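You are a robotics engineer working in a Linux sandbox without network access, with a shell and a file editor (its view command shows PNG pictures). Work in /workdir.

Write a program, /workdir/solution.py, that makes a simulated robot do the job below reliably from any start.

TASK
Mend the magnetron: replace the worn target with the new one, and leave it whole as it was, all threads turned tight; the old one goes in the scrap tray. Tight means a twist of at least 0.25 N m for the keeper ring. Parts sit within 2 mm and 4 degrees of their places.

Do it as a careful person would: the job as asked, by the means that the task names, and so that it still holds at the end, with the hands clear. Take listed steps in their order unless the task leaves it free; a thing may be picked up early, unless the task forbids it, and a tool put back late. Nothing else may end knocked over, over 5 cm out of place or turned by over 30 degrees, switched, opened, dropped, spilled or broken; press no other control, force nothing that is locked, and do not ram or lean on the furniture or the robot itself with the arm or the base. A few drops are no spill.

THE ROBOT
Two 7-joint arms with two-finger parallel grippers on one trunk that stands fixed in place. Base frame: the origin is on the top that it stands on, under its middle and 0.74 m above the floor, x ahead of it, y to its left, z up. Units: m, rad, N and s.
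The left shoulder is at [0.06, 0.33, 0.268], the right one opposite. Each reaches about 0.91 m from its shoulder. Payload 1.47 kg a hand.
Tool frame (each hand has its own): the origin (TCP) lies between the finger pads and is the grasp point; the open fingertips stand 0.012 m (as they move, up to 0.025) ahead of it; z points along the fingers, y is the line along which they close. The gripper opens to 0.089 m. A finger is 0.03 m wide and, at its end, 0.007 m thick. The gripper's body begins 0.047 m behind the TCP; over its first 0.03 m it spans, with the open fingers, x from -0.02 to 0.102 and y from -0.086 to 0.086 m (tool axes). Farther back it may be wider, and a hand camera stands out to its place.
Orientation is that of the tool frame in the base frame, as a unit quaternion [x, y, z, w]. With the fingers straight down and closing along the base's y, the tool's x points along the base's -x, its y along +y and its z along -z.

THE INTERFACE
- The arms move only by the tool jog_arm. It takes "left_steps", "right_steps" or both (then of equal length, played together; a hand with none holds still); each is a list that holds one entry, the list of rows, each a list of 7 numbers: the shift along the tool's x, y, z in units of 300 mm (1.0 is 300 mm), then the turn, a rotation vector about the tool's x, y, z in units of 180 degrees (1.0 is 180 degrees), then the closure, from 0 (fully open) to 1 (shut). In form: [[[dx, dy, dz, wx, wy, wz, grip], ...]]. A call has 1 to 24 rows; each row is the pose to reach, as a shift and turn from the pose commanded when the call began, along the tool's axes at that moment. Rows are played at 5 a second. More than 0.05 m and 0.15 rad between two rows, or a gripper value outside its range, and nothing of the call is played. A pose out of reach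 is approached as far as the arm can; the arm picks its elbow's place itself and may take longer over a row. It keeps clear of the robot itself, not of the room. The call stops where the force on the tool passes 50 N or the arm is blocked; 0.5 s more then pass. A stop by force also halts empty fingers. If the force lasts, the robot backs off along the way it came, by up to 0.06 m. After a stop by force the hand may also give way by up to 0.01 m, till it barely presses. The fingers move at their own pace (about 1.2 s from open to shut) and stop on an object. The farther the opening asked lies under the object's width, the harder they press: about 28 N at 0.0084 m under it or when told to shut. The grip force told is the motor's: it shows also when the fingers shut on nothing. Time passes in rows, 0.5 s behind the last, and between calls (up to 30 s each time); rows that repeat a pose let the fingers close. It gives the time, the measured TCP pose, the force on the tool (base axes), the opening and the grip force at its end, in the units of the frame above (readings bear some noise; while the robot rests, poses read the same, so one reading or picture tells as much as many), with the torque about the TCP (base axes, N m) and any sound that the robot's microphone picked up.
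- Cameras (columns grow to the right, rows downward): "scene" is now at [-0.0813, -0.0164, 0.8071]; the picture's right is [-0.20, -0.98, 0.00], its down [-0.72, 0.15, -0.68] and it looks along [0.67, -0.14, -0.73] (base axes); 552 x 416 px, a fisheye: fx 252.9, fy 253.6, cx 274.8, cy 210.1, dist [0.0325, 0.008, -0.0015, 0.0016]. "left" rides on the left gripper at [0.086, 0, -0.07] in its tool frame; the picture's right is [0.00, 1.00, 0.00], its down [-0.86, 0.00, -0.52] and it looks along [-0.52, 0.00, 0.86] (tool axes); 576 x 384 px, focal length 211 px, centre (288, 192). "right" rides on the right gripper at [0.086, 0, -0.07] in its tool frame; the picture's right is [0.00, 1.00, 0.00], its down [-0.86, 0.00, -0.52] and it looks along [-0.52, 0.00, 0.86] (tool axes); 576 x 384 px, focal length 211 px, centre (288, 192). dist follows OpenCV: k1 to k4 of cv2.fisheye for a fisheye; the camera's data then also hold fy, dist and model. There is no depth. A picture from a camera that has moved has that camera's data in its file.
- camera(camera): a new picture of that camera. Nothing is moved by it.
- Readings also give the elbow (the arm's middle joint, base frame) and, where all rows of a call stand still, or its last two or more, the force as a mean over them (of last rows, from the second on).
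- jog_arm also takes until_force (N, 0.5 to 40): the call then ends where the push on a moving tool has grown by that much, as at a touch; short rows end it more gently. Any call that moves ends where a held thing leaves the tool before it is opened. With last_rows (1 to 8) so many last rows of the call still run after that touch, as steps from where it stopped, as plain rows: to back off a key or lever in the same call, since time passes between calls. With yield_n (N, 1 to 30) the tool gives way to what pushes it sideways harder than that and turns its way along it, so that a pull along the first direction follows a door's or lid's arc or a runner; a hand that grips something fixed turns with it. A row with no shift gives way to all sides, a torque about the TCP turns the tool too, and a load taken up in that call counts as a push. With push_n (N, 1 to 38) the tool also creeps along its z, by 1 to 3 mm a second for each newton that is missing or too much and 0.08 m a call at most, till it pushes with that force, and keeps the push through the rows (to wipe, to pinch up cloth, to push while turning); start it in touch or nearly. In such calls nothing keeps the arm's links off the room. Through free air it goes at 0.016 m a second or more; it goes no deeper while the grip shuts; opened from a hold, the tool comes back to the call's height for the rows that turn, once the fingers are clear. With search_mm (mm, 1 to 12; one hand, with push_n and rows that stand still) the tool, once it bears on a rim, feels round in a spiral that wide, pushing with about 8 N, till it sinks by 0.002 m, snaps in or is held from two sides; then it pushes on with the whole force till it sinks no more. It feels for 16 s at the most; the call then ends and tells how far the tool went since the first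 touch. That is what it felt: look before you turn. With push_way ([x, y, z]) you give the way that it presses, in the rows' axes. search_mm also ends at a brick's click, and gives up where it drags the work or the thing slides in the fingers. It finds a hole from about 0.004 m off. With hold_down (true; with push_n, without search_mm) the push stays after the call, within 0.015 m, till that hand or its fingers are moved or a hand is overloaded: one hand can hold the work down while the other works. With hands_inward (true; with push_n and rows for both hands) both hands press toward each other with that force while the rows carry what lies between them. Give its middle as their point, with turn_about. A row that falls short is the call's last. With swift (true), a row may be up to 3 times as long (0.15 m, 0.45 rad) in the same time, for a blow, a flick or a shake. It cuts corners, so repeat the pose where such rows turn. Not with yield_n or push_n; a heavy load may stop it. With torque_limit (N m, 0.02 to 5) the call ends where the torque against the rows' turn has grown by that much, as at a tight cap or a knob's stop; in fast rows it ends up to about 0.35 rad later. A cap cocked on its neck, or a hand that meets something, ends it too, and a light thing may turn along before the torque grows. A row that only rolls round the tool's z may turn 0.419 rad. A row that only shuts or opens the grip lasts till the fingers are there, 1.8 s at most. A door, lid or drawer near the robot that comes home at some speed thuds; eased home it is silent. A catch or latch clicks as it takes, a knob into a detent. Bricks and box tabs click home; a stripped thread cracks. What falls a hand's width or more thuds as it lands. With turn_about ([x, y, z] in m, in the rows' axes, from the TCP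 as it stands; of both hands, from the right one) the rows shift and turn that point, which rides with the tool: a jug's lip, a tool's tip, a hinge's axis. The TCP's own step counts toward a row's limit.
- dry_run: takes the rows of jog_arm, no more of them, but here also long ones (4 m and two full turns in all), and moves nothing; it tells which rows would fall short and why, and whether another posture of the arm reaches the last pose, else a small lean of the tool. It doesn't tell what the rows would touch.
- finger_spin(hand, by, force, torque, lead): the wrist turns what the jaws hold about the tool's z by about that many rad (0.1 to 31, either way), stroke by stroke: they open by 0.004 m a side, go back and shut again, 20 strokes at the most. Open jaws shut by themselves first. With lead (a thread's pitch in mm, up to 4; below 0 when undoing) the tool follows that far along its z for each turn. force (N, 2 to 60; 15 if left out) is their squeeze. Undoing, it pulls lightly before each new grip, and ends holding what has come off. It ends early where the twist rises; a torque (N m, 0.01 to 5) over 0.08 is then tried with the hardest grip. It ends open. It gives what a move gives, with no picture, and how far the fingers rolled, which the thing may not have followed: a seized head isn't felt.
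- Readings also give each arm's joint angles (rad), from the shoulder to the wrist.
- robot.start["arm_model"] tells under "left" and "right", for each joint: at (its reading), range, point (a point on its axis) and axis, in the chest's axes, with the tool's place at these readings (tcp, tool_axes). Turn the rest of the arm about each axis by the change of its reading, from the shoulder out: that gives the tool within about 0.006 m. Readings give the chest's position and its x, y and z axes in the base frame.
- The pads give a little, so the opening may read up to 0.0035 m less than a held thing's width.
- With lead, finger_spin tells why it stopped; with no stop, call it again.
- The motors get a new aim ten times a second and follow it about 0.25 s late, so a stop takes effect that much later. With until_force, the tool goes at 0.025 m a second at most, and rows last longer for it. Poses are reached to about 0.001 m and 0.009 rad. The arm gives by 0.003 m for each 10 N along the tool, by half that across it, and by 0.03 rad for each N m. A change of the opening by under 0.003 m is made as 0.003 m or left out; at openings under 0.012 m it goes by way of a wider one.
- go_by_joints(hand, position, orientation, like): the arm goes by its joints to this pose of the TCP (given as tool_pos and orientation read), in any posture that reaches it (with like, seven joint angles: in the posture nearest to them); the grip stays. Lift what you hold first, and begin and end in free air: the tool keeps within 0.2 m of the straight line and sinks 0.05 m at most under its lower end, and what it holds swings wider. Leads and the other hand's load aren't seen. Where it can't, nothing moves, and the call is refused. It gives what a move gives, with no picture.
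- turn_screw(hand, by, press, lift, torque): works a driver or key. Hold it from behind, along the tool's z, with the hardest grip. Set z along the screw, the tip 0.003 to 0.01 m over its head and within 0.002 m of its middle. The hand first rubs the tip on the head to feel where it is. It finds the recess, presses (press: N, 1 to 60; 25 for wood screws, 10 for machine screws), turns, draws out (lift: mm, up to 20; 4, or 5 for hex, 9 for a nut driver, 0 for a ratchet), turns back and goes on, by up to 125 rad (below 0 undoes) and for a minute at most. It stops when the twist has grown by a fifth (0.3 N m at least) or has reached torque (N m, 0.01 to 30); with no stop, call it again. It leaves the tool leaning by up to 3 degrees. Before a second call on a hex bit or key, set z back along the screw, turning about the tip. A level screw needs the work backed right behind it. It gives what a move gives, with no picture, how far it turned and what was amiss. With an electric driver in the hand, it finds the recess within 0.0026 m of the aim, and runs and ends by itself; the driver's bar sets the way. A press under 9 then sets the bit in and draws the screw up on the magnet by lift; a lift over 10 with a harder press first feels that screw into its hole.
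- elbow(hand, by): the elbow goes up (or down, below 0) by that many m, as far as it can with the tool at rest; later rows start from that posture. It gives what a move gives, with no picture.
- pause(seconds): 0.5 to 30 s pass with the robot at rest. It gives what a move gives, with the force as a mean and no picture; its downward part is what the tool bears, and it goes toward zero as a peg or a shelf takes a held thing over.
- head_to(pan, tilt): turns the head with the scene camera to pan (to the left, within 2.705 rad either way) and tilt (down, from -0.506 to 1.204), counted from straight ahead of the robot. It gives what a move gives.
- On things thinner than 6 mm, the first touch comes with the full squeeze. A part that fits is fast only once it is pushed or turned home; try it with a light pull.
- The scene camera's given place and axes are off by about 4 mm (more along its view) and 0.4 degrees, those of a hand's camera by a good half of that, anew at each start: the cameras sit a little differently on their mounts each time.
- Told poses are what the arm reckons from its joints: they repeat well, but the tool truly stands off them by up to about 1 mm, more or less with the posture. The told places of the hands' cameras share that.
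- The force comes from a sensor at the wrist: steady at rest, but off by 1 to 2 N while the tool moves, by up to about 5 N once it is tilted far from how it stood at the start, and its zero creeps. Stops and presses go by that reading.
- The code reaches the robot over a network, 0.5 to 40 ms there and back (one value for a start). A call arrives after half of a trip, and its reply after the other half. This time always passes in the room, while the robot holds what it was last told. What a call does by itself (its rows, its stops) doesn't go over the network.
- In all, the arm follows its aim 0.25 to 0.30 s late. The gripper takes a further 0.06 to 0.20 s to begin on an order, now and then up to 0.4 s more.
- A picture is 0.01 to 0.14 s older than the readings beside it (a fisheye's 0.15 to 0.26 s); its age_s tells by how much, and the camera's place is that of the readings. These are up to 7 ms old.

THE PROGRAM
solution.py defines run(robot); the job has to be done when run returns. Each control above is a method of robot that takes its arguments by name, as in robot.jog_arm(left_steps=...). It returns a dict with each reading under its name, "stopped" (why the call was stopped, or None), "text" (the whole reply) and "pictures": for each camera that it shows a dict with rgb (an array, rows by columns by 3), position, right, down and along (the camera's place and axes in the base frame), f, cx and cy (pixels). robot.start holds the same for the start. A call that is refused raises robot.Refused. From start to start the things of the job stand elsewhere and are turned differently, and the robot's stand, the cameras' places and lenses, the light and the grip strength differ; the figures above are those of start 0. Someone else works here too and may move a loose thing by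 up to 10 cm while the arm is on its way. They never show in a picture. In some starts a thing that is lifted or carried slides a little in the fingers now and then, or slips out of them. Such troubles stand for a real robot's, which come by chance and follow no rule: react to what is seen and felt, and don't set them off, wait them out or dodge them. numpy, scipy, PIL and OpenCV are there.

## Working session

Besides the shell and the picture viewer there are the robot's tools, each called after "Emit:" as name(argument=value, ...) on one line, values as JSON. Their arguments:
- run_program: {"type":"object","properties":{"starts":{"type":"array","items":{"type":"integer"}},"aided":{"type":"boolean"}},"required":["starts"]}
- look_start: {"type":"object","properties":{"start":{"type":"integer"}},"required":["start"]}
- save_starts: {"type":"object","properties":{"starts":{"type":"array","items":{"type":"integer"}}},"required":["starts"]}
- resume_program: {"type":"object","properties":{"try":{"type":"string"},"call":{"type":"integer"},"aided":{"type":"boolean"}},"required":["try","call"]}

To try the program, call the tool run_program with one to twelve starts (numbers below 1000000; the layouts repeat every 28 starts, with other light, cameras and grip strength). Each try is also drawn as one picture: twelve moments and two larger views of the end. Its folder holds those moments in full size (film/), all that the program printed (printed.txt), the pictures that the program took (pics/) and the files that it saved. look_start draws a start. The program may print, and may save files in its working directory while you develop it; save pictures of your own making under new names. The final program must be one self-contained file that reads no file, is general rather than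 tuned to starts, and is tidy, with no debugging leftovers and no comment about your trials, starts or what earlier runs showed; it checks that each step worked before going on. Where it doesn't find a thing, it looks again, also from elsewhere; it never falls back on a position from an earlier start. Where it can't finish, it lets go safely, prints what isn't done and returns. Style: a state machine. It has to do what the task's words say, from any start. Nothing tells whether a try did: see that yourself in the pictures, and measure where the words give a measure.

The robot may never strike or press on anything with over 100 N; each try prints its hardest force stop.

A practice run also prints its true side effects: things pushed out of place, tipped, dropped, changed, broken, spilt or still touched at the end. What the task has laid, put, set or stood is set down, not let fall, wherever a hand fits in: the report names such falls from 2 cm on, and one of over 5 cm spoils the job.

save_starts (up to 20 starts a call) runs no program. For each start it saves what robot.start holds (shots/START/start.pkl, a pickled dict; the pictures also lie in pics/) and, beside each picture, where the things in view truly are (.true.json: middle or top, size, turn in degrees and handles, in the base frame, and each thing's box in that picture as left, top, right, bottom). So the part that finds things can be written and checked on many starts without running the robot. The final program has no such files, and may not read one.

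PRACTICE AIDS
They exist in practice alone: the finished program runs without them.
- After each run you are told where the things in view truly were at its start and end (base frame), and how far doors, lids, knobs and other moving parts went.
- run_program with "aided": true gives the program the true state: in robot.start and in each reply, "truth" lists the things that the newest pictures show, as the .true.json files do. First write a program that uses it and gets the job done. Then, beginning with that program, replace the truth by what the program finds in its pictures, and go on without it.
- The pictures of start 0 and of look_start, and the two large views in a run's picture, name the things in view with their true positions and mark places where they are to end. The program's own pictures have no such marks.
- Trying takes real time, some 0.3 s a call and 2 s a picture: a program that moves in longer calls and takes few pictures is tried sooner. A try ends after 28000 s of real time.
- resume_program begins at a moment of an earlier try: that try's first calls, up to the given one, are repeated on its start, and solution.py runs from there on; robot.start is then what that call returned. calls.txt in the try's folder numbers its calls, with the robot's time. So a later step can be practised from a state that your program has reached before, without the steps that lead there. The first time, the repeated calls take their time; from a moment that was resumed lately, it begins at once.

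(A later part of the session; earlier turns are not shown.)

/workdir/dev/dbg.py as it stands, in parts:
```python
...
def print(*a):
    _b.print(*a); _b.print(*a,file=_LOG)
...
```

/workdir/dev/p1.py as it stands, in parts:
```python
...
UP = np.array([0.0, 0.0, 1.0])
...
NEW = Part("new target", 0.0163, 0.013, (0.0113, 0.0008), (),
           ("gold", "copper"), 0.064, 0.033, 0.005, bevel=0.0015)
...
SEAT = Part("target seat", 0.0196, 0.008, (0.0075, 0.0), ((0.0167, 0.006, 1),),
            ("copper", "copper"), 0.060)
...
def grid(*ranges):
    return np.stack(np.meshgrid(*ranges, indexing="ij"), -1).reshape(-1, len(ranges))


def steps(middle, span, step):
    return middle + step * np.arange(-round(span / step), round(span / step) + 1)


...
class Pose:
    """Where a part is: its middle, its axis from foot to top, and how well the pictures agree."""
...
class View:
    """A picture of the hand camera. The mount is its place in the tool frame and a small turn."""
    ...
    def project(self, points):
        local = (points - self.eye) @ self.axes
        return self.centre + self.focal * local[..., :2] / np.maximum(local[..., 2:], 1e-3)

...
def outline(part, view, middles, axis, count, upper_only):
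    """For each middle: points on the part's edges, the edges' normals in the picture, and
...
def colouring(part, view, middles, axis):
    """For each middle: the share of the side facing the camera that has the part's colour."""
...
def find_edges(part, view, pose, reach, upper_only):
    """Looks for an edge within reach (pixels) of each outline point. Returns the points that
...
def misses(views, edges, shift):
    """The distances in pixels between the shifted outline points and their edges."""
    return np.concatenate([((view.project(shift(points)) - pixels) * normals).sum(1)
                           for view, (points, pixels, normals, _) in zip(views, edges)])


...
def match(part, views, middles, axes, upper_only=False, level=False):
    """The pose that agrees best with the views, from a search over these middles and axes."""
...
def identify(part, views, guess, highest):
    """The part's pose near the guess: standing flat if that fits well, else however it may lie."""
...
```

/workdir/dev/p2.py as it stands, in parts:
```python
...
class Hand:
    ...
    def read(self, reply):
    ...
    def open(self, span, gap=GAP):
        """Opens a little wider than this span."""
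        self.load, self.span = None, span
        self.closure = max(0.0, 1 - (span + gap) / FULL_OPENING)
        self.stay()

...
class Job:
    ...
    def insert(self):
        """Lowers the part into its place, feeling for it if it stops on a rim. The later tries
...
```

```bash
cd /workdir; cat dev/p1.py
```

```text
"""Replaces the worn target of a magnetron, working with the right hand and its camera.

Cover, shield and keeper ring come off, the worn target goes into the scrap tray, the new one
into the seat, and the three parts go back on. Every part is a body of revolution, so it is found
by fitting its circles to the edges in the pictures. A part that has been moved or has slipped
is looked for, stood upright if need be, and taken again. Units are m, rad and N, in the base frame.
"""
from dataclasses import dataclass, field, replace
from enum import Enum, auto
from functools import cached_property
from itertools import chain

import cv2
import numpy as np
from scipy.optimize import least_squares
from scipy.spatial.transform import Rotation

UP = np.array([0.0, 0.0, 1.0])

# ------------------------------------------------------------------------------------ the kit

BOARD = 0.008                       # height of the board that the kit stands on
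BOARD_HALF, BOARD_OFFSET = (0.38, 0.16), (0.0, 0.06)    # the offset is from the magnetron
PLATE_HALF, PLATE_TOP = 0.060, 0.018
TRAY_HALF, TRAY_FLOOR, TRAY_RIM = (0.055, 0.050), 0.012, 0.036
THREAD_PITCH = 0.0015


@dataclass(frozen=True)
class Part:
    """A round part. Heights count from its foot."""
    name: str
    radius: float
    height: float
    rims: tuple         # heights of the upper and the lower outer edge
    marks: tuple        # further circles: radius, height and face (1 upper, -1 lower)
    colours: tuple      # of the upper and the lower face
    fitted: float       # height of its foot above the table when it sits on the magnetron
    width: float = 0.0  # across the place where it is gripped
    bite: float = 0.0   # height of the fingertips when it is gripped
    bevel: float = 0.0  # by which the far side of its upper edge stands higher in a picture
    side: float = 90.0  # its tilt in degrees when it lies on its side

    def depth(self, axis):
        """How far its lowest point lies under its middle when its axis points that way."""
        circles = [(0, 0), (0, self.height), *((self.radius, z) for z in self.rims), *self.marks]
        return max((self.height / 2 - z) * axis[2] + r * np.hypot(*axis[:2]) for r, z, *_ in circles)


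COVER = Part("dust cover", 0.0276, 0.025, (0.0082, 0.0062), ((0.0109, 0.0235, 1), (0.0155, 0.0, -1)),
             ("red", "red"), 0.082, 0.022, 0.012, side=138)
SHIELD = Part("ground shield", 0.029, 0.046, (0.0455, 0.0), ((0.0168, 0.0448, 1), (0.0258, 0.0, -1)),
              ("steel", "steel"), 0.042, 0.058, 0.022)
RING = Part("keeper ring", 0.0236, 0.020, (0.019, 0.0005), ((0.0137, 0.0195, 1), (0.0197, 0.0, -1)),
            ("gold", "gold"), 0.060, 0.047, 0.003)
NEW = Part("new target", 0.0163, 0.013, (0.0113, 0.0008), (),
           ("gold", "copper"), 0.064, 0.033, 0.005, bevel=0.0015)
WORN = replace(NEW, name="worn target", marks=((0.0071, 0.013, 1), (0.0112, 0.013, 1)))
SEAT = Part("target seat", 0.0196, 0.008, (0.0075, 0.0), ((0.0167, 0.006, 1),),
            ("copper", "copper"), 0.060)

# ----------------------------------------------------------------------------------- geometry


def unit(v):
    return v / np.maximum(np.linalg.norm(v, axis=-1, keepdims=True), 1e-12)


def rotation(rotvec):
    return Rotation.from_rotvec(rotvec).as_matrix()


def across(axis):
    """Two unit vectors square to the axis and to each other."""
    first = unit(np.cross([0.0, 1.0, 0.0] if abs(axis[1]) < 0.9 else UP, axis))
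    return np.array([first, np.cross(axis, first)])


def spokes(axis, count):
    angles = np.arange(count) * 2 * np.pi / count
    return np.stack([np.cos(angles), np.sin(angles)], 1) @ across(axis)


def leaning_axes(*degrees):
    """Directions all round the vertical at each of these angles from it."""
    return [np.cos(a) * UP + np.sin(a) * spoke for a in np.radians(degrees)
            for spoke in spokes(UP, round(1 + 20 * np.sin(a)))]


def grid(*ranges):
    return np.stack(np.meshgrid(*ranges, indexing="ij"), -1).reshape(-1, len(ranges))


def steps(middle, span, step):
    return middle + step * np.arange(-round(span / step), round(span / step) + 1)


def tip_length(opening):
    """How far the fingertips, which swing on 55 mm links, stand ahead of the TCP."""
    return np.sqrt(0.055 ** 2 - (opening / 2 - 0.009) ** 2) - 0.030


@dataclass
class Pose:
    """Where a part is: its middle, its axis from foot to top, and how well the pictures agree."""
    middle: np.ndarray
    axis: np.ndarray = field(default_factory=UP.copy)
    quality: float = 0.0

    @property
    def tilt(self):
        return np.degrees(np.arccos(np.clip(self.axis[2], -1, 1)))


@dataclass
class Tray:
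    middle: np.ndarray
    turn: float
    whole: bool


# ------------------------------------------------------------------------------------- vision

HUES = {"red": (340, 372), "copper": (8, 34), "gold": (34, 72)}
OPPONENT = np.array([[1, 1, 1], [1, -1, 0], [1, 1, -2]]) / np.sqrt([[3], [2], [6]])


class View:
    """A picture of the hand camera. The mount is its place in the tool frame and a small turn."""

    def __init__(self, picture, tcp, tool, opening, mount):
        self.rgb, self.focal = picture["rgb"], picture["f"]
        self.centre = np.array([picture["cx"], picture["cy"]]) - 0.5
        told = np.array([picture["right"], picture["down"], picture["along"]]).T
        self.told = Rotation.from_matrix(told).as_matrix()
        self.tcp, self.tool, self.opening = tcp, tool, opening
        self.set_mount(mount)
        self.masks = {}

    def set_mount(self, mount):
        self.eye = self.tcp + self.tool @ mount[:3]
        self.axes = self.told @ rotation(mount[3:])

    def project(self, points):
        local = (points - self.eye) @ self.axes
        return self.centre + self.focal * local[..., :2] / np.maximum(local[..., 2:], 1e-3)

    @staticmethod
    def sample(image, pixels):
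        """The image's values at an array of pixels that has two leading dimensions."""
        pixels = pixels.astype(np.float32)
        return np.concatenate([cv2.remap(image, pixels[i:i + 30000], None, cv2.INTER_LINEAR)
                               for i in range(0, len(pixels), 30000)])

    @cached_property
    def clear(self):
        """1 where the hand doesn't hide the scene."""
        mask = np.ones(self.rgb.shape[:2], np.float32)
        mask[int(0.9 * len(mask)):] = 0
        tip = tip_length(self.opening) + 0.002
        for side in (-1, 1):
            corners = np.array([[x, side * (self.opening / 2 + y), z] for x in (-0.016, 0.016)
                                for y, z in ((0, tip), (0.012, tip), (0, -0.047), (0.05, -0.047))])
            pixels = np.round(self.project(self.tcp + corners @ self.tool.T)).astype(np.int32)
            cv2.fillConvexPoly(mask, cv2.convexHull(pixels), 0)
        return mask

    @cached_property
    def gradients(self):
        """Along columns and rows, each of the brightness and of two colour differences."""
        image = cv2.transform(16 * np.sqrt(self.rgb.astype(np.float32) + 10), OPPONENT)
        image = cv2.GaussianBlur(image, (0, 0), 0.6)
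        return [cv2.Scharr(image, -1, dx, 1 - dx, scale=1 / 32) for dx in (1, 0)]

    @cached_property
    def grain(self):
        """The direction of the edges, as a doubled angle, whatever their contrast."""
        gx, gy = self.gradients
        tensor = np.dstack([(gx * gx - gy * gy).sum(2), (2 * gx * gy).sum(2)])
        strength = (gx * gx + gy * gy).sum(2)
        return cv2.GaussianBlur(tensor * (self.clear / (strength + 30))[..., None], (0, 0), 1.0)

    def mask(self, colour):
        if colour not in self.masks:
            smooth = cv2.GaussianBlur(self.rgb, (3, 3), 0).astype(np.float32) / 255
            hue, saturation, _ = cv2.split(cv2.cvtColor(smooth, cv2.COLOR_RGB2HSV))
            if colour == "steel":
                found = saturation < 0.4
            else:
                low, high = HUES[colour]
                found = ((hue - low) % 360 < high - low) & (saturation > 0.25)
            self.masks[colour] = found * self.clear
        return self.masks[colour]


def outline(part, view, middles, axis, count, upper_only):
    """For each middle: points on the part's edges, the edges' normals in the picture, and
    which of the points face the camera."""
    radial = spokes(axis, count)
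    feet = middles - axis * part.height / 2
    pieces = []
    circles = [(part.radius, part.rims[0], 1, True), (part.radius, part.rims[1], -1, True)]
    for radius, z, face, outer in circles + [(*mark, False) for mark in part.marks]:
        points = feet[:, None] + z * axis + radius * radial
        sight = view.eye - points
        visible = face * (sight @ axis) > 0
        if outer:
            wall = (sight * radial).sum(-1) > 0
            visible = visible ^ wall if part.rims[0] - part.rims[1] < 0.005 else visible | wall
            points = points + (face > 0) * part.bevel * ~wall[..., None] * axis
        if not (upper_only and z < 0.003):
            pieces.append((points, np.cross(axis, radial), visible))
    sight = view.eye - feet
    level = sight - np.outer(sight @ axis, axis)
    cosine = np.minimum(part.radius / np.linalg.norm(level, axis=1, keepdims=True), 1)
    heights = np.arange(part.rims[0] - 0.003, max(part.rims[1], 0.005 * upper_only), -0.003)
    for side in (-1, 1):
        graze = cosine * unit(level) + side * np.sqrt(1 - cosine ** 2) * np.cross(axis, unit(level))
        points = (feet + part.radius * graze)[:, None] + heights[:, None] * axis
        pieces.append((points, np.tile(axis, (len(heights), 1)),
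                       np.tile(cosine < 0.6, (1, len(heights)))))
    points, tangents, visible = zip(*pieces)
    points = np.concatenate(points, 1)
    pixels = view.project(points)
    along = unit(view.project(points + 1e-4 * np.concatenate(tangents)) - pixels)
    visible = np.concatenate(visible, 1) & (view.sample(view.clear, pixels) > 0.99)
    return points, pixels, along[..., ::-1] * [1, -1], visible


def colouring(part, view, middles, axis):
    """For each middle: the share of the side facing the camera that has the part's colour."""
    def share(radius, z, colour):
        ring = (z - part.height / 2) * axis + radius * spokes(axis, 8)
        pixels = view.project(middles[:, None] + ring)
        return (view.sample(view.mask(colour), pixels).sum(1)
                / np.maximum(view.sample(view.clear, pixels).sum(1), 2))

    upper, lower = (share(0.87 * part.radius, *face) for face in zip(part.rims, part.colours))
    if not part.marks:
        upper = np.minimum(upper, share(0.56 * part.radius, part.rims[0], part.colours[0]))
    facing = unit(view.eye - middles) @ axis
    wall = share(0.001, part.height / 2, part.colours[1])
    return np.where(facing > 0.3, upper, np.where(facing < -0.3, lower, wall))


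def agreement(part, view, middles, axis, upper_only=False):
    """For each middle: how well the picture's edges and colours go with the part being there.
    Edges that all run one way, like the board's, count for nothing."""
    colour = colouring(part, view, middles, axis)
    score = np.zeros(len(middles))
    likely = np.flatnonzero(colour > 0.4)
    for some in np.split(likely, range(4000, len(likely), 4000)) if len(likely) else ():
        _, pixels, normals, visible = outline(part, view, middles[some], axis, 24, upper_only)
        grain, doubled = view.sample(view.grain, pixels) @ [1, 1j], (normals @ [1, 1j]) ** 2
        aligned = (grain * doubled.conj()).real * visible
        score[some] = (aligned.sum(1) - np.abs((aligned * doubled).sum(1))) / (visible.sum(1) + 30)
    return score * colour


def find_edges(part, view, pose, reach, upper_only):
    """Looks for an edge within reach (pixels) of each outline point. Returns the points that
    have one, with their edges and normals, and the number of points looked at."""
    points, pixels, normals, visible = (
        a[0] for a in outline(part, view, pose.middle[None], pose.axis, 64, upper_only))
    offsets = np.arange(-reach, reach + 0.1, 0.5)
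    lines = pixels[:, None] + offsets[:, None] * normals[:, None]
    weights = [1.0 if part.colours[0] == "steel" else 0.4, 1.0, 1.0]
    gx, gy = (view.sample(g, lines) * weights for g in view.gradients)
    slope = np.linalg.norm(gx * normals[:, :1, None] + gy * normals[:, 1:, None], axis=2)
    whole = np.sqrt((gx * gx + gy * gy).sum(2))
    before, here, after = slope[:, :-2], slope[:, 1:-1], slope[:, 2:]
    peaks = (here >= before) & (here > after) & (here > 0.85 * whole[:, 1:-1]) & (here > 2.0)
    merit = peaks * np.sqrt(here) * np.exp(-1.4 * (offsets[1:-1] / reach) ** 2)
    best = np.arange(len(merit)), merit.argmax(1)
    bend = np.minimum(before[best] - 2 * here[best] + after[best], -1e-6)
    offset = offsets[1:-1][best[1]] + 0.25 * (before[best] - after[best]) / bend
    found = visible & peaks.any(1)
    return points[found], (pixels + offset[:, None] * normals)[found], normals[found], visible.sum()


def misses(views, edges, shift):
    """The distances in pixels between the shifted outline points and their edges."""
    return np.concatenate([((view.project(shift(points)) - pixels) * normals).sum(1)
                           for view, (points, pixels, normals, _) in zip(views, edges)])


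def refine(part, views, pose, upper_only=False, level=False):
    """Fits the outline to the edges. A level part keeps its height and its axis."""
    slack = np.array([0.01, 0.01] + ([1e-5, 1e-4, 1e-4] if level else [0.01, 0.3, 0.3]))
    for reach in (5, 3, 2, 2):
        edges = [find_edges(part, view, pose, reach, upper_only) for view in views]
        tangents = across(pose.axis)

        def residuals(x):
            move, turn = (x * slack)[:3], rotation((x * slack)[3:] @ tangents)
            shifted = misses(views, edges, lambda p: (p - pose.middle) @ turn.T + pose.middle + move)
            return np.concatenate([shifted, x])

        result = least_squares(residuals, np.zeros(5), loss="cauchy", f_scale=reach / 4, max_nfev=8)
        change = result.x * slack
        pose = Pose(pose.middle + change[:3], rotation(change[3:] @ tangents) @ pose.axis)
    close = (np.abs(result.fun[:-5]) < 0.8).sum() / max(sum(e[3] for e in edges), 40 * len(views))
    colour = np.mean([colouring(part, view, pose.middle[None], pose.axis) for view in views])
    pose.quality = close * min(1.0, colour / 0.75)
    return pose


def match(part, views, middles, axes, upper_only=False, level=False):
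    """The pose that agrees best with the views, from a search over these middles and axes."""
    options = []
    for axis in axes:
        score = sum(agreement(part, view, middles, axis, upper_only) for view in views)
        options.append((score.max(), Pose(middles[score.argmax()], axis)))
    options.sort(key=lambda option: -option[0])
    return max((refine(part, views, pose, upper_only, level) for _, pose in options[:5]),
               key=lambda pose: pose.quality)


def identify(part, views, guess, highest):
    """The part's pose near the guess: standing flat if that fits well, else however it may lie."""
    x, y, z = guess.middle
    around, raised = (steps(x, 0.014, 0.002), steps(y, 0.014, 0.002)), z > 0.055
    flat = [UP] if raised else [UP, -UP]
    pose = match(part, views, grid(*around, steps(z, 0.004, 0.004)), flat, raised)
    if pose.quality > 0.72 and (raised or part not in (WORN, NEW)):
        return pose
    middles = grid(*around, np.arange(part.height / 2, highest + part.radius, 0.004))
    other = match(part, views, middles, leaning_axes(0, 15, 30, 60, part.side, 120, 155, 180))
    return other if other.quality > pose.quality + 0.08 * raised else pose


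def candidates(part, view, places, rests, count=4):
    """The most likely poses in a single view, among these places and rests (floor and axis)."""
    middles = [np.insert(places, 2, floor + part.depth(axis), 1) for floor, axis in rests]
    score = np.array([agreement(part, view, some, axis) for some, (_, axis) in zip(middles, rests)])
    found = []
    while len(found) < count and score.max(initial=0) > 0.12:
        rest, place = np.unravel_index(score.argmax(), score.shape)
        found.append(Pose(middles[rest][place], rests[rest][1], score.max()))
        score[:, np.linalg.norm(places - places[place], axis=1) < 0.025] = 0
    return found


def calibrate(views, mount, pose):
    """Fits the camera's mount and the fitted cover's place to views from several sides."""
    slack = np.array([0.003] * 3 + [0.005] * 3 + [0.01] * 2)
    x = np.zeros(8)
    for _ in range(3):
        near = grid(steps(0, 0.008, 0.001), steps(0, 0.008, 0.001), [0]) + pose.middle
        poses = [match(COVER, [view], near, [UP], True, True) for view in views]
        edges = [find_edges(COVER, view, own, 2, True) for view, own in zip(views, poses)]
        edges = [(e[0] - own.middle + pose.middle, *e[1:]) for e, own in zip(edges, poses)]

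        def residuals(x):
            for view in views:
                view.set_mount(mount + (x * slack)[:6])
            return np.concatenate([misses(views, edges, lambda p: p + [*(x * slack)[6:], 0]), 2 * x])

        result = least_squares(residuals, x, loss="soft_l1", f_scale=0.5)
        x = result.x
    error = np.median(np.abs(residuals(x)))
    return mount + (x * slack)[:6], Pose(pose.middle + [*(x * slack)[6:], 0]), error


def contours(mask):
    return cv2.findContours(mask, cv2.RETR_EXTERNAL, cv2.CHAIN_APPROX_NONE)[0]


def find_tray(view):
    """The largest yellow patch: its middle, its turn, and whether it is the whole tray."""
    xs, ys = steps(view.eye[0], 0.4, 0.002), steps(view.eye[1] + 0.08, 0.2, 0.002)
    plane = grid(xs, ys, [TRAY_RIM - 0.01]).reshape(len(xs), len(ys), 3)
    mask = (view.sample(view.mask("gold"), view.project(plane)) > 0.5).astype(np.uint8)
    cv2.drawContours(mask, contours(mask), -1, 1, cv2.FILLED)
    disc = cv2.getStructuringElement(cv2.MORPH_ELLIPSE, (21, 21))
    patches = contours(cv2.morphologyEx(mask, cv2.MORPH_OPEN, disc))
    if not patches or max(map(cv2.contourArea, patches)) < 700:
        return None
    rim = max(patches, key=cv2.contourArea)[:, 0]
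    middle, size, degrees = cv2.minAreaRect(plane[rim[:, 1], rim[:, 0], :2].astype(np.float32))
    turn = np.radians(degrees + 90 * (size[1] > size[0]))
    return Tray(np.array(middle), turn, 0.09 < min(size) and max(size) < 0.13)


def find_heading(views, axis):
    """The magnetron's turn, from the two brass nuts on its water pipes."""
    headings = np.radians(np.arange(-180, 180, 2))
    nuts = np.array([[x, y, 0.030] for x in (-0.016, -0.009, 0.009, 0.016) for y in (0.044, 0.050)])
    points = np.array([nuts @ rotation(heading * UP).T + [*axis, 0] for heading in headings])
    score = sum(view.sample(view.mask("gold"), view.project(points)).sum(1) for view in views)
    return headings[score.argmax()]
```

```bash
cd /workdir; sed -n 345,445p dev/p2.py; cat dev/dbg.py; ls; ls -d */ | head -20
```

```text
    def fitted_pose(self, part):
        return Pose(np.array([*self.axis, part.fitted + part.height / 2]))

    def off_axis(self, pose):
        return np.linalg.norm(pose.middle[:2] - self.axis)

    def inspect(self, part, guess):
        """Looks closely, from two sides, for the part near the guess. Returns its pose or None.
        Two more views tell the ends of a part that lies on its side."""
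        views = [self.look_at(guess.middle, 0.07), self.look_at(guess.middle, -0.015)]
        pose = identify(part, views, guess, 0.1 if self.off_axis(guess) < 0.06 else 0.03)
        upset = pose.quality > 0.42 and 45 < pose.tilt < 170 and self.possible(part, pose)
        if upset:
            views += [self.look_at(pose.middle + [aside, 0, 0], 0.04) for aside in (-0.1, 0.1)]
            near = pose.middle + grid(*(steps(0, span, 0.002) for span in (0.012, 0.012, 0.026)))
            pose = match(part, views, near, [pose.axis, -pose.axis])
        return pose if pose.quality > (0.48 if upset else 0.55) and self.possible(part, pose) else None

    def possible(self, part, pose):
        """Whether the part can be there: neither sunk into its support nor where another one is."""
        floor = part.fitted if self.off_axis(pose) < 0.025 else 0.0
        sunk = floor - (pose.middle[2] - part.depth(pose.axis))
        return sunk < 0.004 + part.height / 4 and all(
            np.linalg.norm(pose.middle - known.middle) > 0.012
            for other, known in self.poses.items() if other is not part)

    def find(self, part, guess):
        """Finds the part: where it should be, else near there, else anywhere on the bench."""
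        if guess and (pose := self.inspect(part, guess)):
            return pose
        rests = [(part.fitted, UP), *((BOARD, axis) for axis in leaning_axes(0, part.side, 180))]
        places = BENCH
        for view in self.look_around(guess and guess.middle):
            near = np.abs(places - view.tcp[:2]).max(1) < 0.22
            for guess in candidates(part, view, places[near], rests):
                if pose := self.inspect(part, guess):
                    return pose
                places = places[np.linalg.norm(places - guess.middle[:2], axis=1) > 0.012]
        self.tries += 5
        raise Trouble(f"can't find the {part.name}")

    def locate_tray(self):
        for tray in chain([self.tray], map(find_tray, self.look_around())):
            for _ in range(3):
                if tray is None:
                    break
                before, tray = tray, find_tray(self.look_at(tray.middle, 0.04, 0.19))
                if tray and tray.whole and np.linalg.norm(tray.middle - before.middle) < 0.02:
                    self.tray = tray
                    return
        raise Trouble("can't find the scrap tray")

    def note_axis(self, pose):
        """Takes a fitted part's place as news of the magnetron's, which slides easily."""
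        share = 1.0 if self.off_axis(pose) > 0.0015 else 0.5
        self.axis = self.axis + share * (pose.middle[:2] - self.axis)

    def settled(self, pose):
        """The pose, made exact where it is within the camera's error of a resting place."""
        if 8 < pose.tilt < 172:
            return pose
        x, y, foot = pose.middle - self.part.height / 2 * UP
        foot = next((z for z in (self.part.fitted, BOARD, 0.0) if abs(foot - z) < 0.0035), foot)
        return Pose(np.array([x, y, foot + self.part.height / 2]), np.sign(pose.axis[2]) * UP)

    def at_goal(self, pose):
        """A part that has fallen into its place doesn't count, as long as the hand can get at it."""
        if self.goal is Goal.MAGNETRON:
            off = pose.middle - self.fitted_pose(self.part).middle
            return self.set_down and np.linalg.norm(off) < 0.0035 and pose.tilt < 10
        if self.goal is Goal.TRAY:
            off = (pose.middle[:2] - self.tray.middle) @ rotation(self.tray.turn * UP)[:2, :2]
            gaps = TRAY_HALF - np.abs(off)
            inside = gaps.min() > 0.012 and pose.middle[2] < TRAY_RIM - 0.006
            cornered = gaps.max() < 0.036 or self.tries >= TRIES_PER_STEP / 2
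            return inside and (self.set_down or cornered)
        resting = pose.tilt < 8 and pose.middle[2] - self.part.height / 2 < BOARD + 0.003
        return resting and self.off_axis(pose) > 0.1

    def measure_hold(self):
        """Checks that the part is still held as it was gripped, and corrects for a small slide."""
        view, hand = self.look(), self.hand
        middles = self.held.middle + grid(steps(0, 0.008, 0.0016), [0], steps(0.003, 0.008, 0.0016))
        axes = [rotation(angle * hand.axes[:, 1]) @ UP for angle in (-0.1, 0.0, 0.1)]
        pose = match(self.part, [view], hand.tcp + middles @ hand.axes.T, axes)
        if pose.quality < 0.5:
            raise Trouble(f"can't make out the {self.part.name} in the fingers")
        gripped = self.held_pose().middle
        slide = pose.middle - gripped
        if pose.tilt > 4 or abs(slide[2]) > 0.002 or np.linalg.norm(slide) > 0.005:
            raise Trouble(f"the {self.part.name} has shifted in the fingers")
        pose = refine(self.part, [view], Pose(gripped + slide * [1, 1, 0]), level=True)
        self.held.middle[0] = (pose.middle - hand.tcp) @ hand.axes[:, 0]

    # ---- room to work

    def stack_top(self):
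        base = LIES_ON[self.part]
        return base.fitted + base.height

    def obstacles(self):


# ======== development wrapper ========
import pickle as _pk, time as _time
np.set_printoptions(precision=4,suppress=True,linewidth=200)
_S={'n':0,'t':0,'truth':{},'call':0,'what':''}
_LOG=open('log.txt','w',buffering=1)
import builtins as _b
def print(*a):
    _b.print(*a); _b.print(*a,file=_LOG)
_read=Hand.read
def _r(self,reply):
    _S['t']=reply.get('time',_S['t']); s=self.side
    _b.print(f"  [{_S['t']:.1f}] {_S['what']} p={reply[s+'_tool_pos']} w={reply[s+'_width']} F={reply[s+'_wrist_force']} M={reply[s+'_moment']} q7={reply[s+'_joint angles'][6]} {(reply.get('stopped') or '')[:130]}",file=_LOG); _S['what']=''
    _read(self,reply)
Hand.read=_r
_jog=Hand.jog
def _j(self,rows,**o):
    _S['what']=f"jog{len(rows)} c={self.closure:.2f} {o or ''}"; _jog(self,rows,**o)
Hand.jog=_j
def _look(self):
    self.hand.rest(); rep=self.robot.camera(camera='right'); pic=rep['pictures']['right']; _S['n']+=1
    for t in rep.get('truth',[]): _S['truth'][t['name']]=t
    _pk.dump((_S.get('state','')+' '+(self.part.name if self.plan else ''),self.hand.tcp,self.hand.axes,self.hand.opening,dict(pic,mount=self.mount),rep.get('truth',[])),open(f"k{_S['n']:02d}.pkl",'wb'))
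    return View(pic,self.hand.tcp,self.hand.axes,self.hand.opening,self.mount)
Job.look=_look
def _cmp(part,p):
    T=_S['truth'].get(part.name)
    return f"{part.name} {np.round(p.middle,4)} tilt {p.tilt:.0f} q {p.quality:.2f}"+(f" | err {np.round((p.middle-T['centre'])*1e3,1)} tilt {T['tilt']}" if T else '')
_match=match
def match(part,views,middles,axes,*a):
    t=_time.process_time(); p=_match(part,views,middles,axes,*a)
    if _S.get('incal') is None: _b.print(f"@   k{_S['n']} match[{len(axes)}] {_cmp(part,p)} {_time.process_time()-t:.1f}s",file=_LOG)
    return p
_cal=calibrate
def calibrate(v,m,p):
    _S['incal']=1; r=_cal(v,m,p); del _S['incal']; _b.print('@   calib',np.round((r[0]-m)*1e3,1),r[1].middle,'err %.2f'%r[2],file=_LOG); return r
for _st in State:
    if _st is State.DONE: continue
    def _w(f,name):
        def g(self):
            _S['state']=name
            _b.print(f"@ {name.lower()} {self.part.name if self.plan else ''} t={_S['t']:.0f} tries {self.tries}",file=_LOG)
            return f(self)
        return g
    setattr(Job,_st.name.lower(),_w(getattr(Job,_st.name.lower()),_st.name))
_rel=Job.release
def _release(self):
    _b.print(f"@   release foot {self.foot_height():.4f} held {np.round(self.held.middle*1e3,1)} Mz {self.hand.twist} att {np.round(self.hand.attitude,2)}",file=_LOG); _rel(self)
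Job.release=_release
dev
pics
runs
shots
solution.py
start0
v
dev/
pics/
runs/
shots/
start0/
v/
```

```bash
cd /workdir; d=$(ls -d */047_start126 2>/dev/null || ls -d 047_start126); echo $d; ls $d; cat $d/printed.txt; ls $d/pics | wc -l; cat dev/sheet.py
```

```text
runs/047_start126
calls.txt
film
film.png
pics
printed.txt
solution.py
DISCARD: the worn target has left the fingers
INSERT: the keeper ring has left the fingers
INSERT: the keeper ring has left the fingers
INSERT: felt nothing under the keeper ring
INSERT: the keeper ring doesn't go into its place
SIGHT: can't find the new target
Not done: the keeper ring is still to be put on the magnetron.
Not done: the ground shield is still to be put on the magnetron.
Not done: the dust cover is still to be put on the magnetron.
306
import sys,glob,json,cv2,numpy as np
d=f'/workdir/runs/{sys.argv[1]}'; t0,t1=map(float,sys.argv[2:4]); P=np.array(list(map(float,sys.argv[4:7])))
T=[float(l.split()[1]) for l in open(d+'/calls.txt') if 'camera' in l]
F=sorted(glob.glob(d+'/pics/*_right.png')); F=F[len(F)-len(T):]
out=[]
for t,f in zip(T,F):
    if not t0<=t<=t1: continue
    j=json.load(open(f[:-3]+'json')); im=cv2.imread(f)
    l=(P-j['position'])@np.array([j['right'],j['down'],j['along']]).T
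    c=np.clip((np.array([j['cx'],j['cy']])+j['f']*l[:2]/l[2]).astype(int),0,[576,384])
    im=cv2.copyMakeBorder(im,90,90,90,90,0)[c[1]:c[1]+180,c[0]:c[0]+180]
    im=cv2.resize(im,(216,216)); cv2.putText(im,f'{t:.0f}',(2,14),0,0.5,(0,0,255),2); out.append(im)
while len(out)%6: out.append(out[0]*0)
cv2.imwrite('/workdir/v/sheet.png',np.vstack([np.hstack(out[i:i+6]) for i in range(0,len(out),6)])); print(len(T),len(F),len(out))
```

```bash
cd /workdir; cat dev/p1.py dev/p2.py dev/dbg.py > solution.py; grep -n camera runs/047_start126/calls.txt | awk '$2>480' | head -60 | cut -c1-60; sed -n 1,3p runs/047_start126/calls.txt; ls runs/047_start126/pics | head -8; cat dev/sh.sh dev/sm.py
```

```text
344:344 480.9 s camera
358:358 500.5 s camera
361:361 502.8 s camera
364:364 509.5 s camera
367:367 513.1 s camera
370:370 515.3 s camera
373:373 522.2 s camera
376:376 524.4 s camera
379:379 529.8 s camera
382:382 532.0 s camera
399:399 556.4 s camera
417:417 584.3 s camera
420:420 586.6 s camera
423:423 594.3 s camera
426:426 598.0 s camera
429:429 600.2 s camera
432:432 605.1 s camera
435:435 607.4 s camera
438:438 616.4 s camera
441:441 618.7 s camera
444:444 621.8 s camera
447:447 624.1 s camera
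450:450 628.3 s camera
453:453 631.8 s camera
456:456 634.0 s camera
459:459 641.8 s camera
462:462 644.0 s camera
465:465 652.1 s camera
468:468 655.6 s camera
471:471 658.0 s camera
474:474 665.9 s camera
477:477 668.2 s camera
480:480 675.8 s camera
483:483 678.0 s camera
486:486 682.2 s camera
489:489 684.5 s camera
492:492 689.3 s camera
495:495 691.5 s camera
524:524 751.0 s camera
527:527 754.1 s camera
530:530 760.8 s camera
533:533 764.3 s camera
536:536 766.6 s camera
539:539 774.4 s camera
542:542 777.5 s camera
545:545 782.6 s camera
548:548 785.7 s camera
551:551 790.9 s camera
554:554 793.1 s camera
557:557 797.8 s camera
560:560 802.4 s camera
563:563 805.5 s camera
566:566 811.5 s camera
569:569 814.6 s camera
572:572 819.8 s camera
575:575 822.1 s camera
578:578 826.7 s camera
581:581 829.1 s camera
584:584 834.7 s camera
587:587 839.2 s camera
1 1.0 s jog_arm
2 2.6 s jog_arm
3 7.7 s go_by_joints
000_left.json
000_left.png
000_right.json
000_right.png
000_scene.json
000_scene.png
008_right.json
008_right.png
grep '^@\|^[A-Z]' /workdir/runs/$1/log.txt | grep -v '^@ sight\|^@ lift\|^@ recover' | sed -n "/${2:-prepare}/,\$p" | cut -c1-150 | sed 's/@   //; s/ground //; s/keeper //; s/dust //; s/  */ /g'
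import sys,re,glob
for f in sorted(glob.glob(f'/workdir/runs/{sys.argv[1]}_*/log.txt')):
    L=open(f).read().split('\n'); o=[]; state=''; tw=[]; srch=[]; feet=[]
    for i,l in enumerate(L):
        if l.startswith('@ ') and not l.startswith('@  '): state=' '.join(l.split()[1:3])
        if state.startswith('tighten') and 'jog1 c=1.00' in l: tw.append(float(re.search(r'M=\[.*?,.*?,(.*?)\]',l).group(1)))
        if 'search_mm' in l: srch.append(state.split()[1])
        if l.startswith('@   release') and state.startswith('insert'): feet.append(l.split()[3])
        if re.match(r'[A-Z_]+:',l):
            p=re.search(r'p=(\[.*?\])',L[i-1]); o.append('   '+l[:70]+' '+state.split()[-1]+' '+(p.group(1) if p else ''))
            if 'left the' in l:
                nxt=[m for m in L[i:] if m.startswith('@   k') and 'err' in m and l.split()[3] in m][:1]
                o.append('      '+(nxt[0].split('|')[1] if nxt else ''))
    print(f.split('/')[-2],'search',srch,'feet',*feet,'twist',len(tw),tw[-5:]); 
    for x in o: print(x)
```

Emit:
run_program(starts=[126], aided=true)

```text
start 126: the program ran to its end; ended at 660 s after 452 calls; force stops 0; side effects: none; picture: runs/048_start126/film.png
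truly, at the start (base frame, m): new target middle [0.73, -0.3, 0.011], turned 43.0 degrees; ground shield middle [0.51, -0.19, 0.065], turned 0.0 degrees; dust cover middle [0.51, -0.19, 0.095], turned 0.0 degrees; scrap top [0.645, -0.124, 0.012], turned 178.0 degrees; magnetron leaflet middle [0.554, 0.152, 0.133], turned -3.0 degrees; magnetron middle [0.51, -0.19, 0.038], turned 0.0 degrees; grey kit board middle [0.51, -0.13, 0.004], turned 0.0 degrees; scrap tray middle [0.645, -0.124, 0.022], turned 178.0 degrees
truly, at the end (base frame, m): new target middle [0.508, -0.191, 0.07], turned 139.0 degrees; ground shield middle [0.508, -0.191, 0.065], turned 0.0 degrees; dust cover middle [0.508, -0.191, 0.095], turned 8.0 degrees; worn target middle [0.644, -0.123, 0.019], turned 0.0 degrees; scrap top [0.645, -0.124, 0.012], turned 178.0 degrees; magnetron middle [0.508, -0.191, 0.038], turned -1.0 degrees; grey kit board middle [0.51, -0.13, 0.004], turned 0.0 degrees; scrap tray middle [0.645, -0.124, 0.022], turned 178.0 degrees; magnetron leaflet middle [0.554, 0.152, 0.133], turned -3.0 degrees
The target is replaced and the magnetron is whole again.
```

```bash
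cd /workdir; cp dev/final_v1.py solution.py; md5sum solution.py; cat runs/047_start126/pics/358_right.json; echo; ls runs/047_start126/pics/*_right.png | sed 's/.*\///; s/_right.png//' | tr '\n' ' '; echo; grep calib runs/048_start126/log.txt; sed -n 335,420p runs/047_start126/calls.txt | tr '\n' ';'
```

```text
75d2e93996dd1107ebfaad23ff05fe78  solution.py

000 008 011 015 018 022 026 029 033 036 041 045 048 052 056 059 063 066 095 098 102 105 126 129 133 136 238 241 244 247 250 272 275 278 296 305 308 311 314 326 341 344 347 350 353 357 360 378 381 384 387 402 405 408 411 414 418 421 424 427 445 464 467 470 473 476 479 482 486 489 492 495 498 501 504 507 510 514 517 520 523 526 529 532 535 538 542 545 575 578 581 584 587 591 594 597 600 603 606 609 612 615 618 621 625 628 631 634 637 640 643 646 649 652 655 659 662 665 668 671 674 677 680 683 686 689 692 695 699 702 705 708 711 714 717 720 723 726 729 732 735 738 742 745 748 751 754 757 760 763 766 
@   calib [-0.5 -1.5 -1.4 -2.7  0.3 -1.7] [ 0.5101 -0.1901  0.0945] err 0.29
335 470.1 s camera;336 471.2 s jog_arm;337 472.3 s pause;338 472.3 s camera;339 477.5 s jog_arm;340 478.6 s pause;341 478.6 s camera;342 479.8 s jog_arm;343 480.8 s pause;344 480.9 s camera;345 482.1 s jog_arm;346 482.9 s jog_arm;347 486.9 s jog_arm;348 487.7 s jog_arm;349 488.6 s jog_arm;350 490.6 s jog_arm;351 492.5 s jog_arm;352 493.7 s jog_arm;353 495.1 s jog_arm;354 496.9 s jog_arm;355 497.9 s jog_arm;356 499.4 s jog_arm;357 500.5 s pause;358 500.5 s camera;359 501.7 s jog_arm;360 502.7 s pause;361 502.8 s camera;362 508.4 s jog_arm;363 509.4 s pause;364 509.5 s camera;365 512.0 s jog_arm;366 513.0 s pause;367 513.1 s camera;368 514.3 s jog_arm;369 515.3 s pause;370 515.3 s camera;371 521.1 s jog_arm;372 522.1 s pause;373 522.2 s camera;374 523.4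 s jog_arm;375 524.4 s pause;376 524.4 s camera;377 528.7 s jog_arm;378 529.7 s pause;379 529.8 s camera;380 531.0 s jog_arm;381 532.0 s pause;382 532.0 s camera;383 533.3 s jog_arm;384 534.0 s jog_arm;385 538.0 s jog_arm;386 538.8 s jog_arm;387 539.8 s jog_arm;388 540.8 s jog_arm;389 541.7 s jog_arm;390 542.7 s jog_arm;391 543.7 s jog_arm;392 544.7 s jog_arm;393 546.6 s jog_arm;394 548.4 s jog_arm;395 549.5 s jog_arm;396 551.5 s jog_arm;397 555.3 s jog_arm;398 556.3 s pause;399 556.4 s camera;400 557.2 s jog_arm;401 558.2 s jog_arm;402 559.2 s jog_arm;403 560.1 s jog_arm;404 561.1 s jog_arm;405 562.1 s jog_arm;406 563.1 s jog_arm;407 566.4 s jog_arm;408 567.7 s jog_arm;409 571.3 s jog_arm;410 574.6 s jog_arm;411 577.1 s jog_arm;412 578.7 s jog_arm;413 579.7 s jog_arm;414 580.9 s jog_arm;415 583.2 s jog_arm;416 584.3 s pause;417 584.3 s camera;418 585.5 s jog_arm;419 586.5 s pause;420 586.6 s camera;cat: runs/047_start126/pics/358_right.json: No such file or directory
```

```bash
cd /workdir; cat runs/047_start126/pics/411_right.json | tr -d ' \n'; echo
cat > dev/e37.py <<'E'
import sys,glob,json,cv2,numpy as np
sys.path.insert(0,'/workdir'); exec(open('/workdir/dev/p1.py').read())
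np.set_printoptions(precision=4,suppress=True,linewidth=200)
def load(run,mount_d=np.zeros(6)):
    d=f'/workdir/runs/{run}'
    T=[float(l.split()[1]) for l in open(d+'/calls.txt') if 'camera' in l]
    F=sorted(glob.glob(d+'/pics/*_right.png')); F=F[len(F)-len(T):]
    out={}
    M=np.array([[0,1,0],[-0.86,0,-0.52],[-0.52,0,0.86]]).T; M=Rotation.from_matrix(M).as_matrix()
    for t,f in zip(T,F):
        j=json.load(open(f[:-3]+'json')); j['rgb']=cv2.imread(f)[...,::-1].copy()
        R=np.array([j['right'],j['down'],j['along']]).T; tool=Rotation.from_matrix(R@M.T).as_matrix()
        m=np.array([0.086,0,-0.07]); tcp=np.array(j['position'])-tool@m
        out[round(t)]=View(j,tcp,tool,0.06,np.r_[m,0,0,0]+mount_d)
    return out
if __name__=='__main__':
    V=load('047_start126',np.array([-0.5,-1.5,-1.4,-2.7,0.3,-1.7])*1e-3)
    for t,v in V.items():
        if 440<t<800: print(t,v.tcp,end=' | ')
E
python3 dev/e37.py | sed 's/  */ /g' | fold -w 200
```

```text
{"position":[0.5096,-0.2052,0.2099],"right":[-1.0,-0.0019,0.0],"down":[-0.0015,0.8536,0.5209],"along":[-0.001,0.5209,-0.8536],"f":210.8,"cx":288.0,"cy":192.0,"age_s":0.08}
445 [ 0.3849 -0.1738 0.1405] | 447 [ 0.383 -0.2581 0.1397] | 470 [ 0.5092 -0.1189 0.1394] | 472 [ 0.5116 -0.2044 0.1408] | 479 [ 0.3845 -0.1738 0.1403] | 481 [ 0.3837 -0.2585 0.1403] | 500 [ 0.5112 -0
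.1185 0.139 ] | 503 [ 0.5105 -0.2034 0.1408] | 510 [ 0.5102 -0.1888 0.2612] | 513 [ 0.5094 -0.1189 0.1403] | 515 [ 0.5098 -0.2031 0.1409] | 522 [ 0.6477 -0.0487 0.1412] | 524 [ 0.647 -0.1343 0.1401] |
 530 [ 0.3715 -0.176 0.1404] | 532 [ 0.3715 -0.2603 0.1407] | 556 [ 0.6445 -0.1166 0.1182] | 584 [ 0.6444 -0.0473 0.1406] | 587 [ 0.6441 -0.1309 0.1404] | 594 [ 0.643 -0.1158 0.2604] | 598 [ 0.5095 -0
.1185 0.1402] | 600 [ 0.5095 -0.2034 0.1405] | 605 [ 0.6445 -0.0489 0.1401] | 607 [ 0.6447 -0.134 0.1405] | 616 [ 0.4829 -0.1126 0.1406] | 619 [ 0.4829 -0.1969 0.1414] | 622 [ 0.4281 -0.1633 0.1398] |
 624 [ 0.4292 -0.2483 0.1408] | 628 [ 0.7002 -0.0995 0.2606] | 632 [ 0.677 -0.0914 0.1405] | 634 [ 0.6776 -0.1758 0.1401] | 642 [ 0.648 -0.061 0.1402] | 644 [ 0.6475 -0.1466 0.1403] | 652 [ 0.5594 -0.
0994 0.2605] | 656 [ 0.6267 -0.0581 0.1401] | 658 [ 0.6261 -0.1432 0.1409] | 666 [ 0.6 -0.0856 0.14 ] | 668 [ 0.5998 -0.1697 0.14 ] | 676 [ 0.4137 -0.1603 0.1398] | 678 [ 0.413 -0.2453 0.14 ] | 682 [ 
0.4966 -0.1132 0.14 ] | 684 [ 0.4973 -0.1972 0.1407] | 689 [ 0.3849 -0.174 0.1406] | 692 [ 0.3838 -0.259 0.1405] | 751 [ 0.5091 -0.1185 0.1398] | 754 [ 0.5096 -0.2016 0.1395] | 761 [ 0.5098 -0.1884 0.
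2606] | 764 [ 0.5092 -0.1181 0.1408] | 767 [ 0.51 -0.203 0.1407] | 774 [ 0.6476 -0.0507 0.14 ] | 778 [ 0.6471 -0.1332 0.1406] | 783 [ 0.6178 -0.0741 0.1404] | 786 [ 0.6176 -0.1573 0.1402] | 791 [ 0.40
71 -0.1739 0.1409] | 793 [ 0.4076 -0.2604 0.1408] | 798 [ 0.5597 -0.2407 0.259 ] | 
```

```bash
cd /workdir; cat > dev/e38.py <<'E'
exec(open('/workdir/dev/e37.py').read().split("if __name__")[0])
V=load('047_start126',np.array([-0.5,-1.5,-1.4,-2.7,0.3,-1.7])*1e-3)
print([t for t in V if 380<t<480])
g=Pose(np.array([0.5095,-0.189,0.0705]))
for a,b in [(470,472),(500,503),(513,515),(598,600),(751,754),(764,767)]:
    p=identify(NEW,[V[a],V[b]],g,0.1)
    q=match(NEW,[V[a],V[b]],grid(steps(0.5095,0.014,0.002),steps(-0.189,0.014,0.002),[0.0705]),[UP],True,True)
    s=match(SEAT,[V[a],V[b]],grid(steps(0.5095,0.014,0.002),steps(-0.189,0.014,0.002),[0.064]),[UP],True,True)
    print(a,p.middle,round(p.tilt),round(p.quality,2),'| level',q.middle,round(q.quality,2),[colouring(NEW,V[t],q.middle[None],UP) for t in (a,b)],'| seat',s.middle,round(s.quality,2))
for a,b in [(522,524),(605,607),(774,778)]:
    p=identify(NEW,[V[a],V[b]],Pose(np.array([0.647,-0.119,0.0705])),0.03); print(a,p.middle,round(p.tilt),round(p.quality,2))
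    p=identify(NEW,[V[a],V[b]],Pose(np.array([0.647,-0.119,0.0145])),0.03); print(a,p.middle,round(p.tilt),round(p.quality,2))
ims=[]
for t in (470,472,500,503,513,515,522,524):
    v=V[t]; P=np.array([0.5095,-0.189,0.075]) if t<520 else np.array([0.647,-0.119,0.02]); c=v.project(P).astype(int)
    im=cv2.copyMakeBorder(v.rgb[...,::-1],60,60,60,60,0)[c[1]:c[1]+120,c[0]:c[0]+120]; im=cv2.resize(im,(300,300),interpolation=cv2.INTER_CUBIC); cv2.putText(im,str(t),(2,14),0,0.5,(0,0,255),2); ims.append(im)
cv2.imwrite('v/sheet.png',np.vstack([np.hstack(ims[:4]),np.hstack(ims[4:])]))
E
python3 dev/e38.py
```

```text
[386, 389, 409, 424, 426, 432, 436, 438, 445, 447, 470, 472, 479]
470 [ 0.5118 -0.1892  0.072 ] 2 0.56 | level [ 0.5114 -0.1878  0.0705] 0.56 [array([1.], dtype=float32), array([1.], dtype=float32)] | seat [ 0.51   -0.1875  0.064 ] 0.16
500 [ 0.5124 -0.1888  0.0725] 4 0.52 | level [ 0.5111 -0.1877  0.0705] 0.57 [array([1.], dtype=float32), array([1.], dtype=float32)] | seat [ 0.51   -0.1873  0.064 ] 0.18
513 [ 0.5119 -0.1892  0.0724] 2 0.55 | level [ 0.5112 -0.1878  0.0705] 0.59 [array([1.], dtype=float32), array([1.], dtype=float32)] | seat [ 0.51   -0.1873  0.064 ] 0.18
598 [ 0.5118 -0.1894  0.0725] 3 0.55 | level [ 0.511  -0.1878  0.0705] 0.58 [array([1.], dtype=float32), array([1.], dtype=float32)] | seat [ 0.5105 -0.1876  0.064 ] 0.16
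751 [ 0.5121 -0.1891  0.073 ] 6 0.55 | level [ 0.5104 -0.188   0.0705] 0.49 [array([1.], dtype=float32), array([1.], dtype=float32)] | seat [ 0.5098 -0.1876  0.064 ] 0.16
764 [ 0.5118 -0.1878  0.075 ] 14 0.5 | level [ 0.5106 -0.188   0.0705] 0.52 [array([1.], dtype=float32), array([1.], dtype=float32)] | seat [ 0.5107 -0.1878  0.064 ] 0.17
522 [ 0.6439 -0.1166  0.0034] 11 0.48
522 [ 0.6448 -0.1161  0.0076] 5 0.58
605 [ 0.6452 -0.1207  0.0114] 30 0.51
605 [ 0.6452 -0.1207  0.0114] 30 0.51
774 [ 0.6451 -0.1209  0.0163] 34 0.6
774 [ 0.6451 -0.1209  0.0163] 34 0.6
```

View /workdir/v/sheet.png

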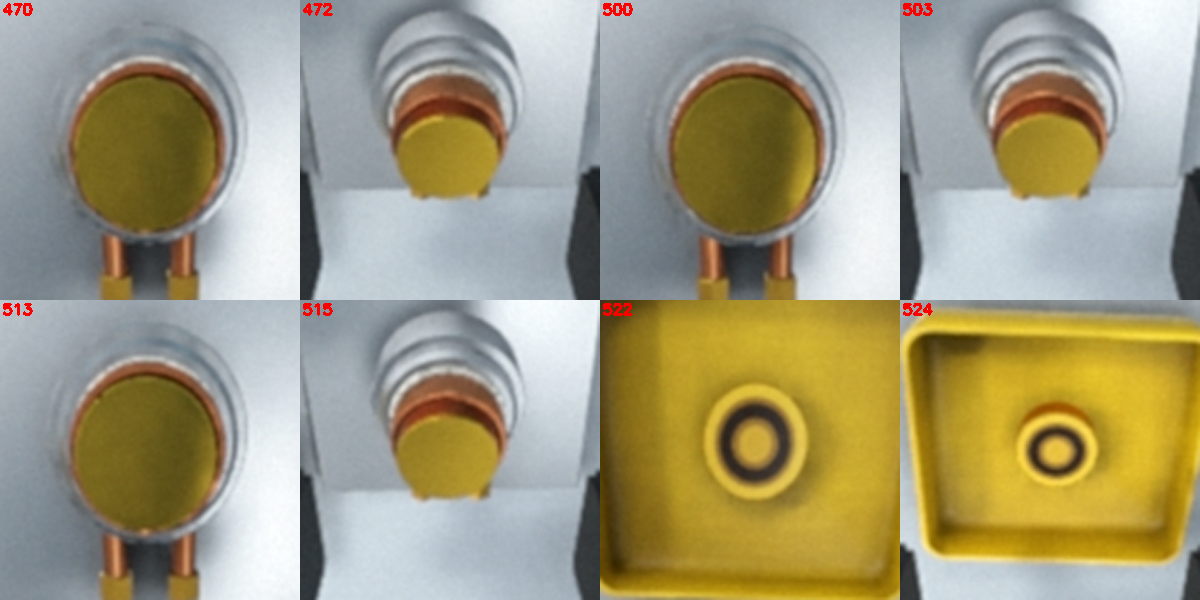

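```bash
cd /workdir; cat > dev/e39.py <<'E'
exec(open('/workdir/dev/e37.py').read().split("if __name__")[0])
V=load('047_start126',np.array([-0.5,-1.5,-1.4,-2.7,0.3,-1.7])*1e-3)
g=Pose(np.array([0.5095,-0.189,0.0705])); ims=[]
for a,b in [(500,503),(751,754)]:
    p=identify(NEW,[V[a],V[b]],g,0.1)
    for t in (a,b):
        v=V[t]; c=v.project(p.middle).astype(int); K=6
        im=cv2.resize(v.rgb[c[1]-50:c[1]+50,c[0]-50:c[0]+50,::-1].copy(),None,fx=K,fy=K,interpolation=cv2.INTER_CUBIC)
        f=lambda q: tuple(((q-c+50+0.5)*K).astype(int))
        pts,pix,nr,vis=(x[0] for x in outline(NEW,v,p.middle[None],p.axis,64,True))
        for q in pix[vis]: cv2.circle(im,f(q),2,(255,0,0),-1)
        e=find_edges(NEW,v,p,2,True)
        for q in e[1]: cv2.circle(im,f(q),2,(0,255,0),-1)
        m=misses([v],[e],lambda p:p); print(t,e[3],len(m),(abs(m)<0.8).sum())
        ims.append(im)
cv2.imwrite('v/sheet.png',np.vstack([np.hstack(ims[:2]),np.hstack(ims[2:])]))
E
python3 dev/e39.py; ls runs | sed 's/_.*//' | uniq -c | tr '\n' ' '; ls runs/046_start110 | head -5;  ls runs/046_start110/k*.pkl | wc -l
```

```text
500 64 43 31
503 68 52 39
751 64 36 26
754 68 51 30
      1 002       1 004       1 005       1 006       1 007       1 008       1 009       1 010       1 011       1 012       1 013       1 014       1 015       1 016       1 017       1 018       6 019       1 020       1 021       2 022       1 023       4 024       1 025       8 026      10 027       1 028       1 029       1 030       2 031       4 032      10 033       2 034      10 035       3 036       1 037       4 038       3 039       1 040       1 041       1 042       1 043       1 044       2 045      10 046      12 047       1 048 calls.txt
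film
film.png
k01.pkl
k02.pkl
64
```

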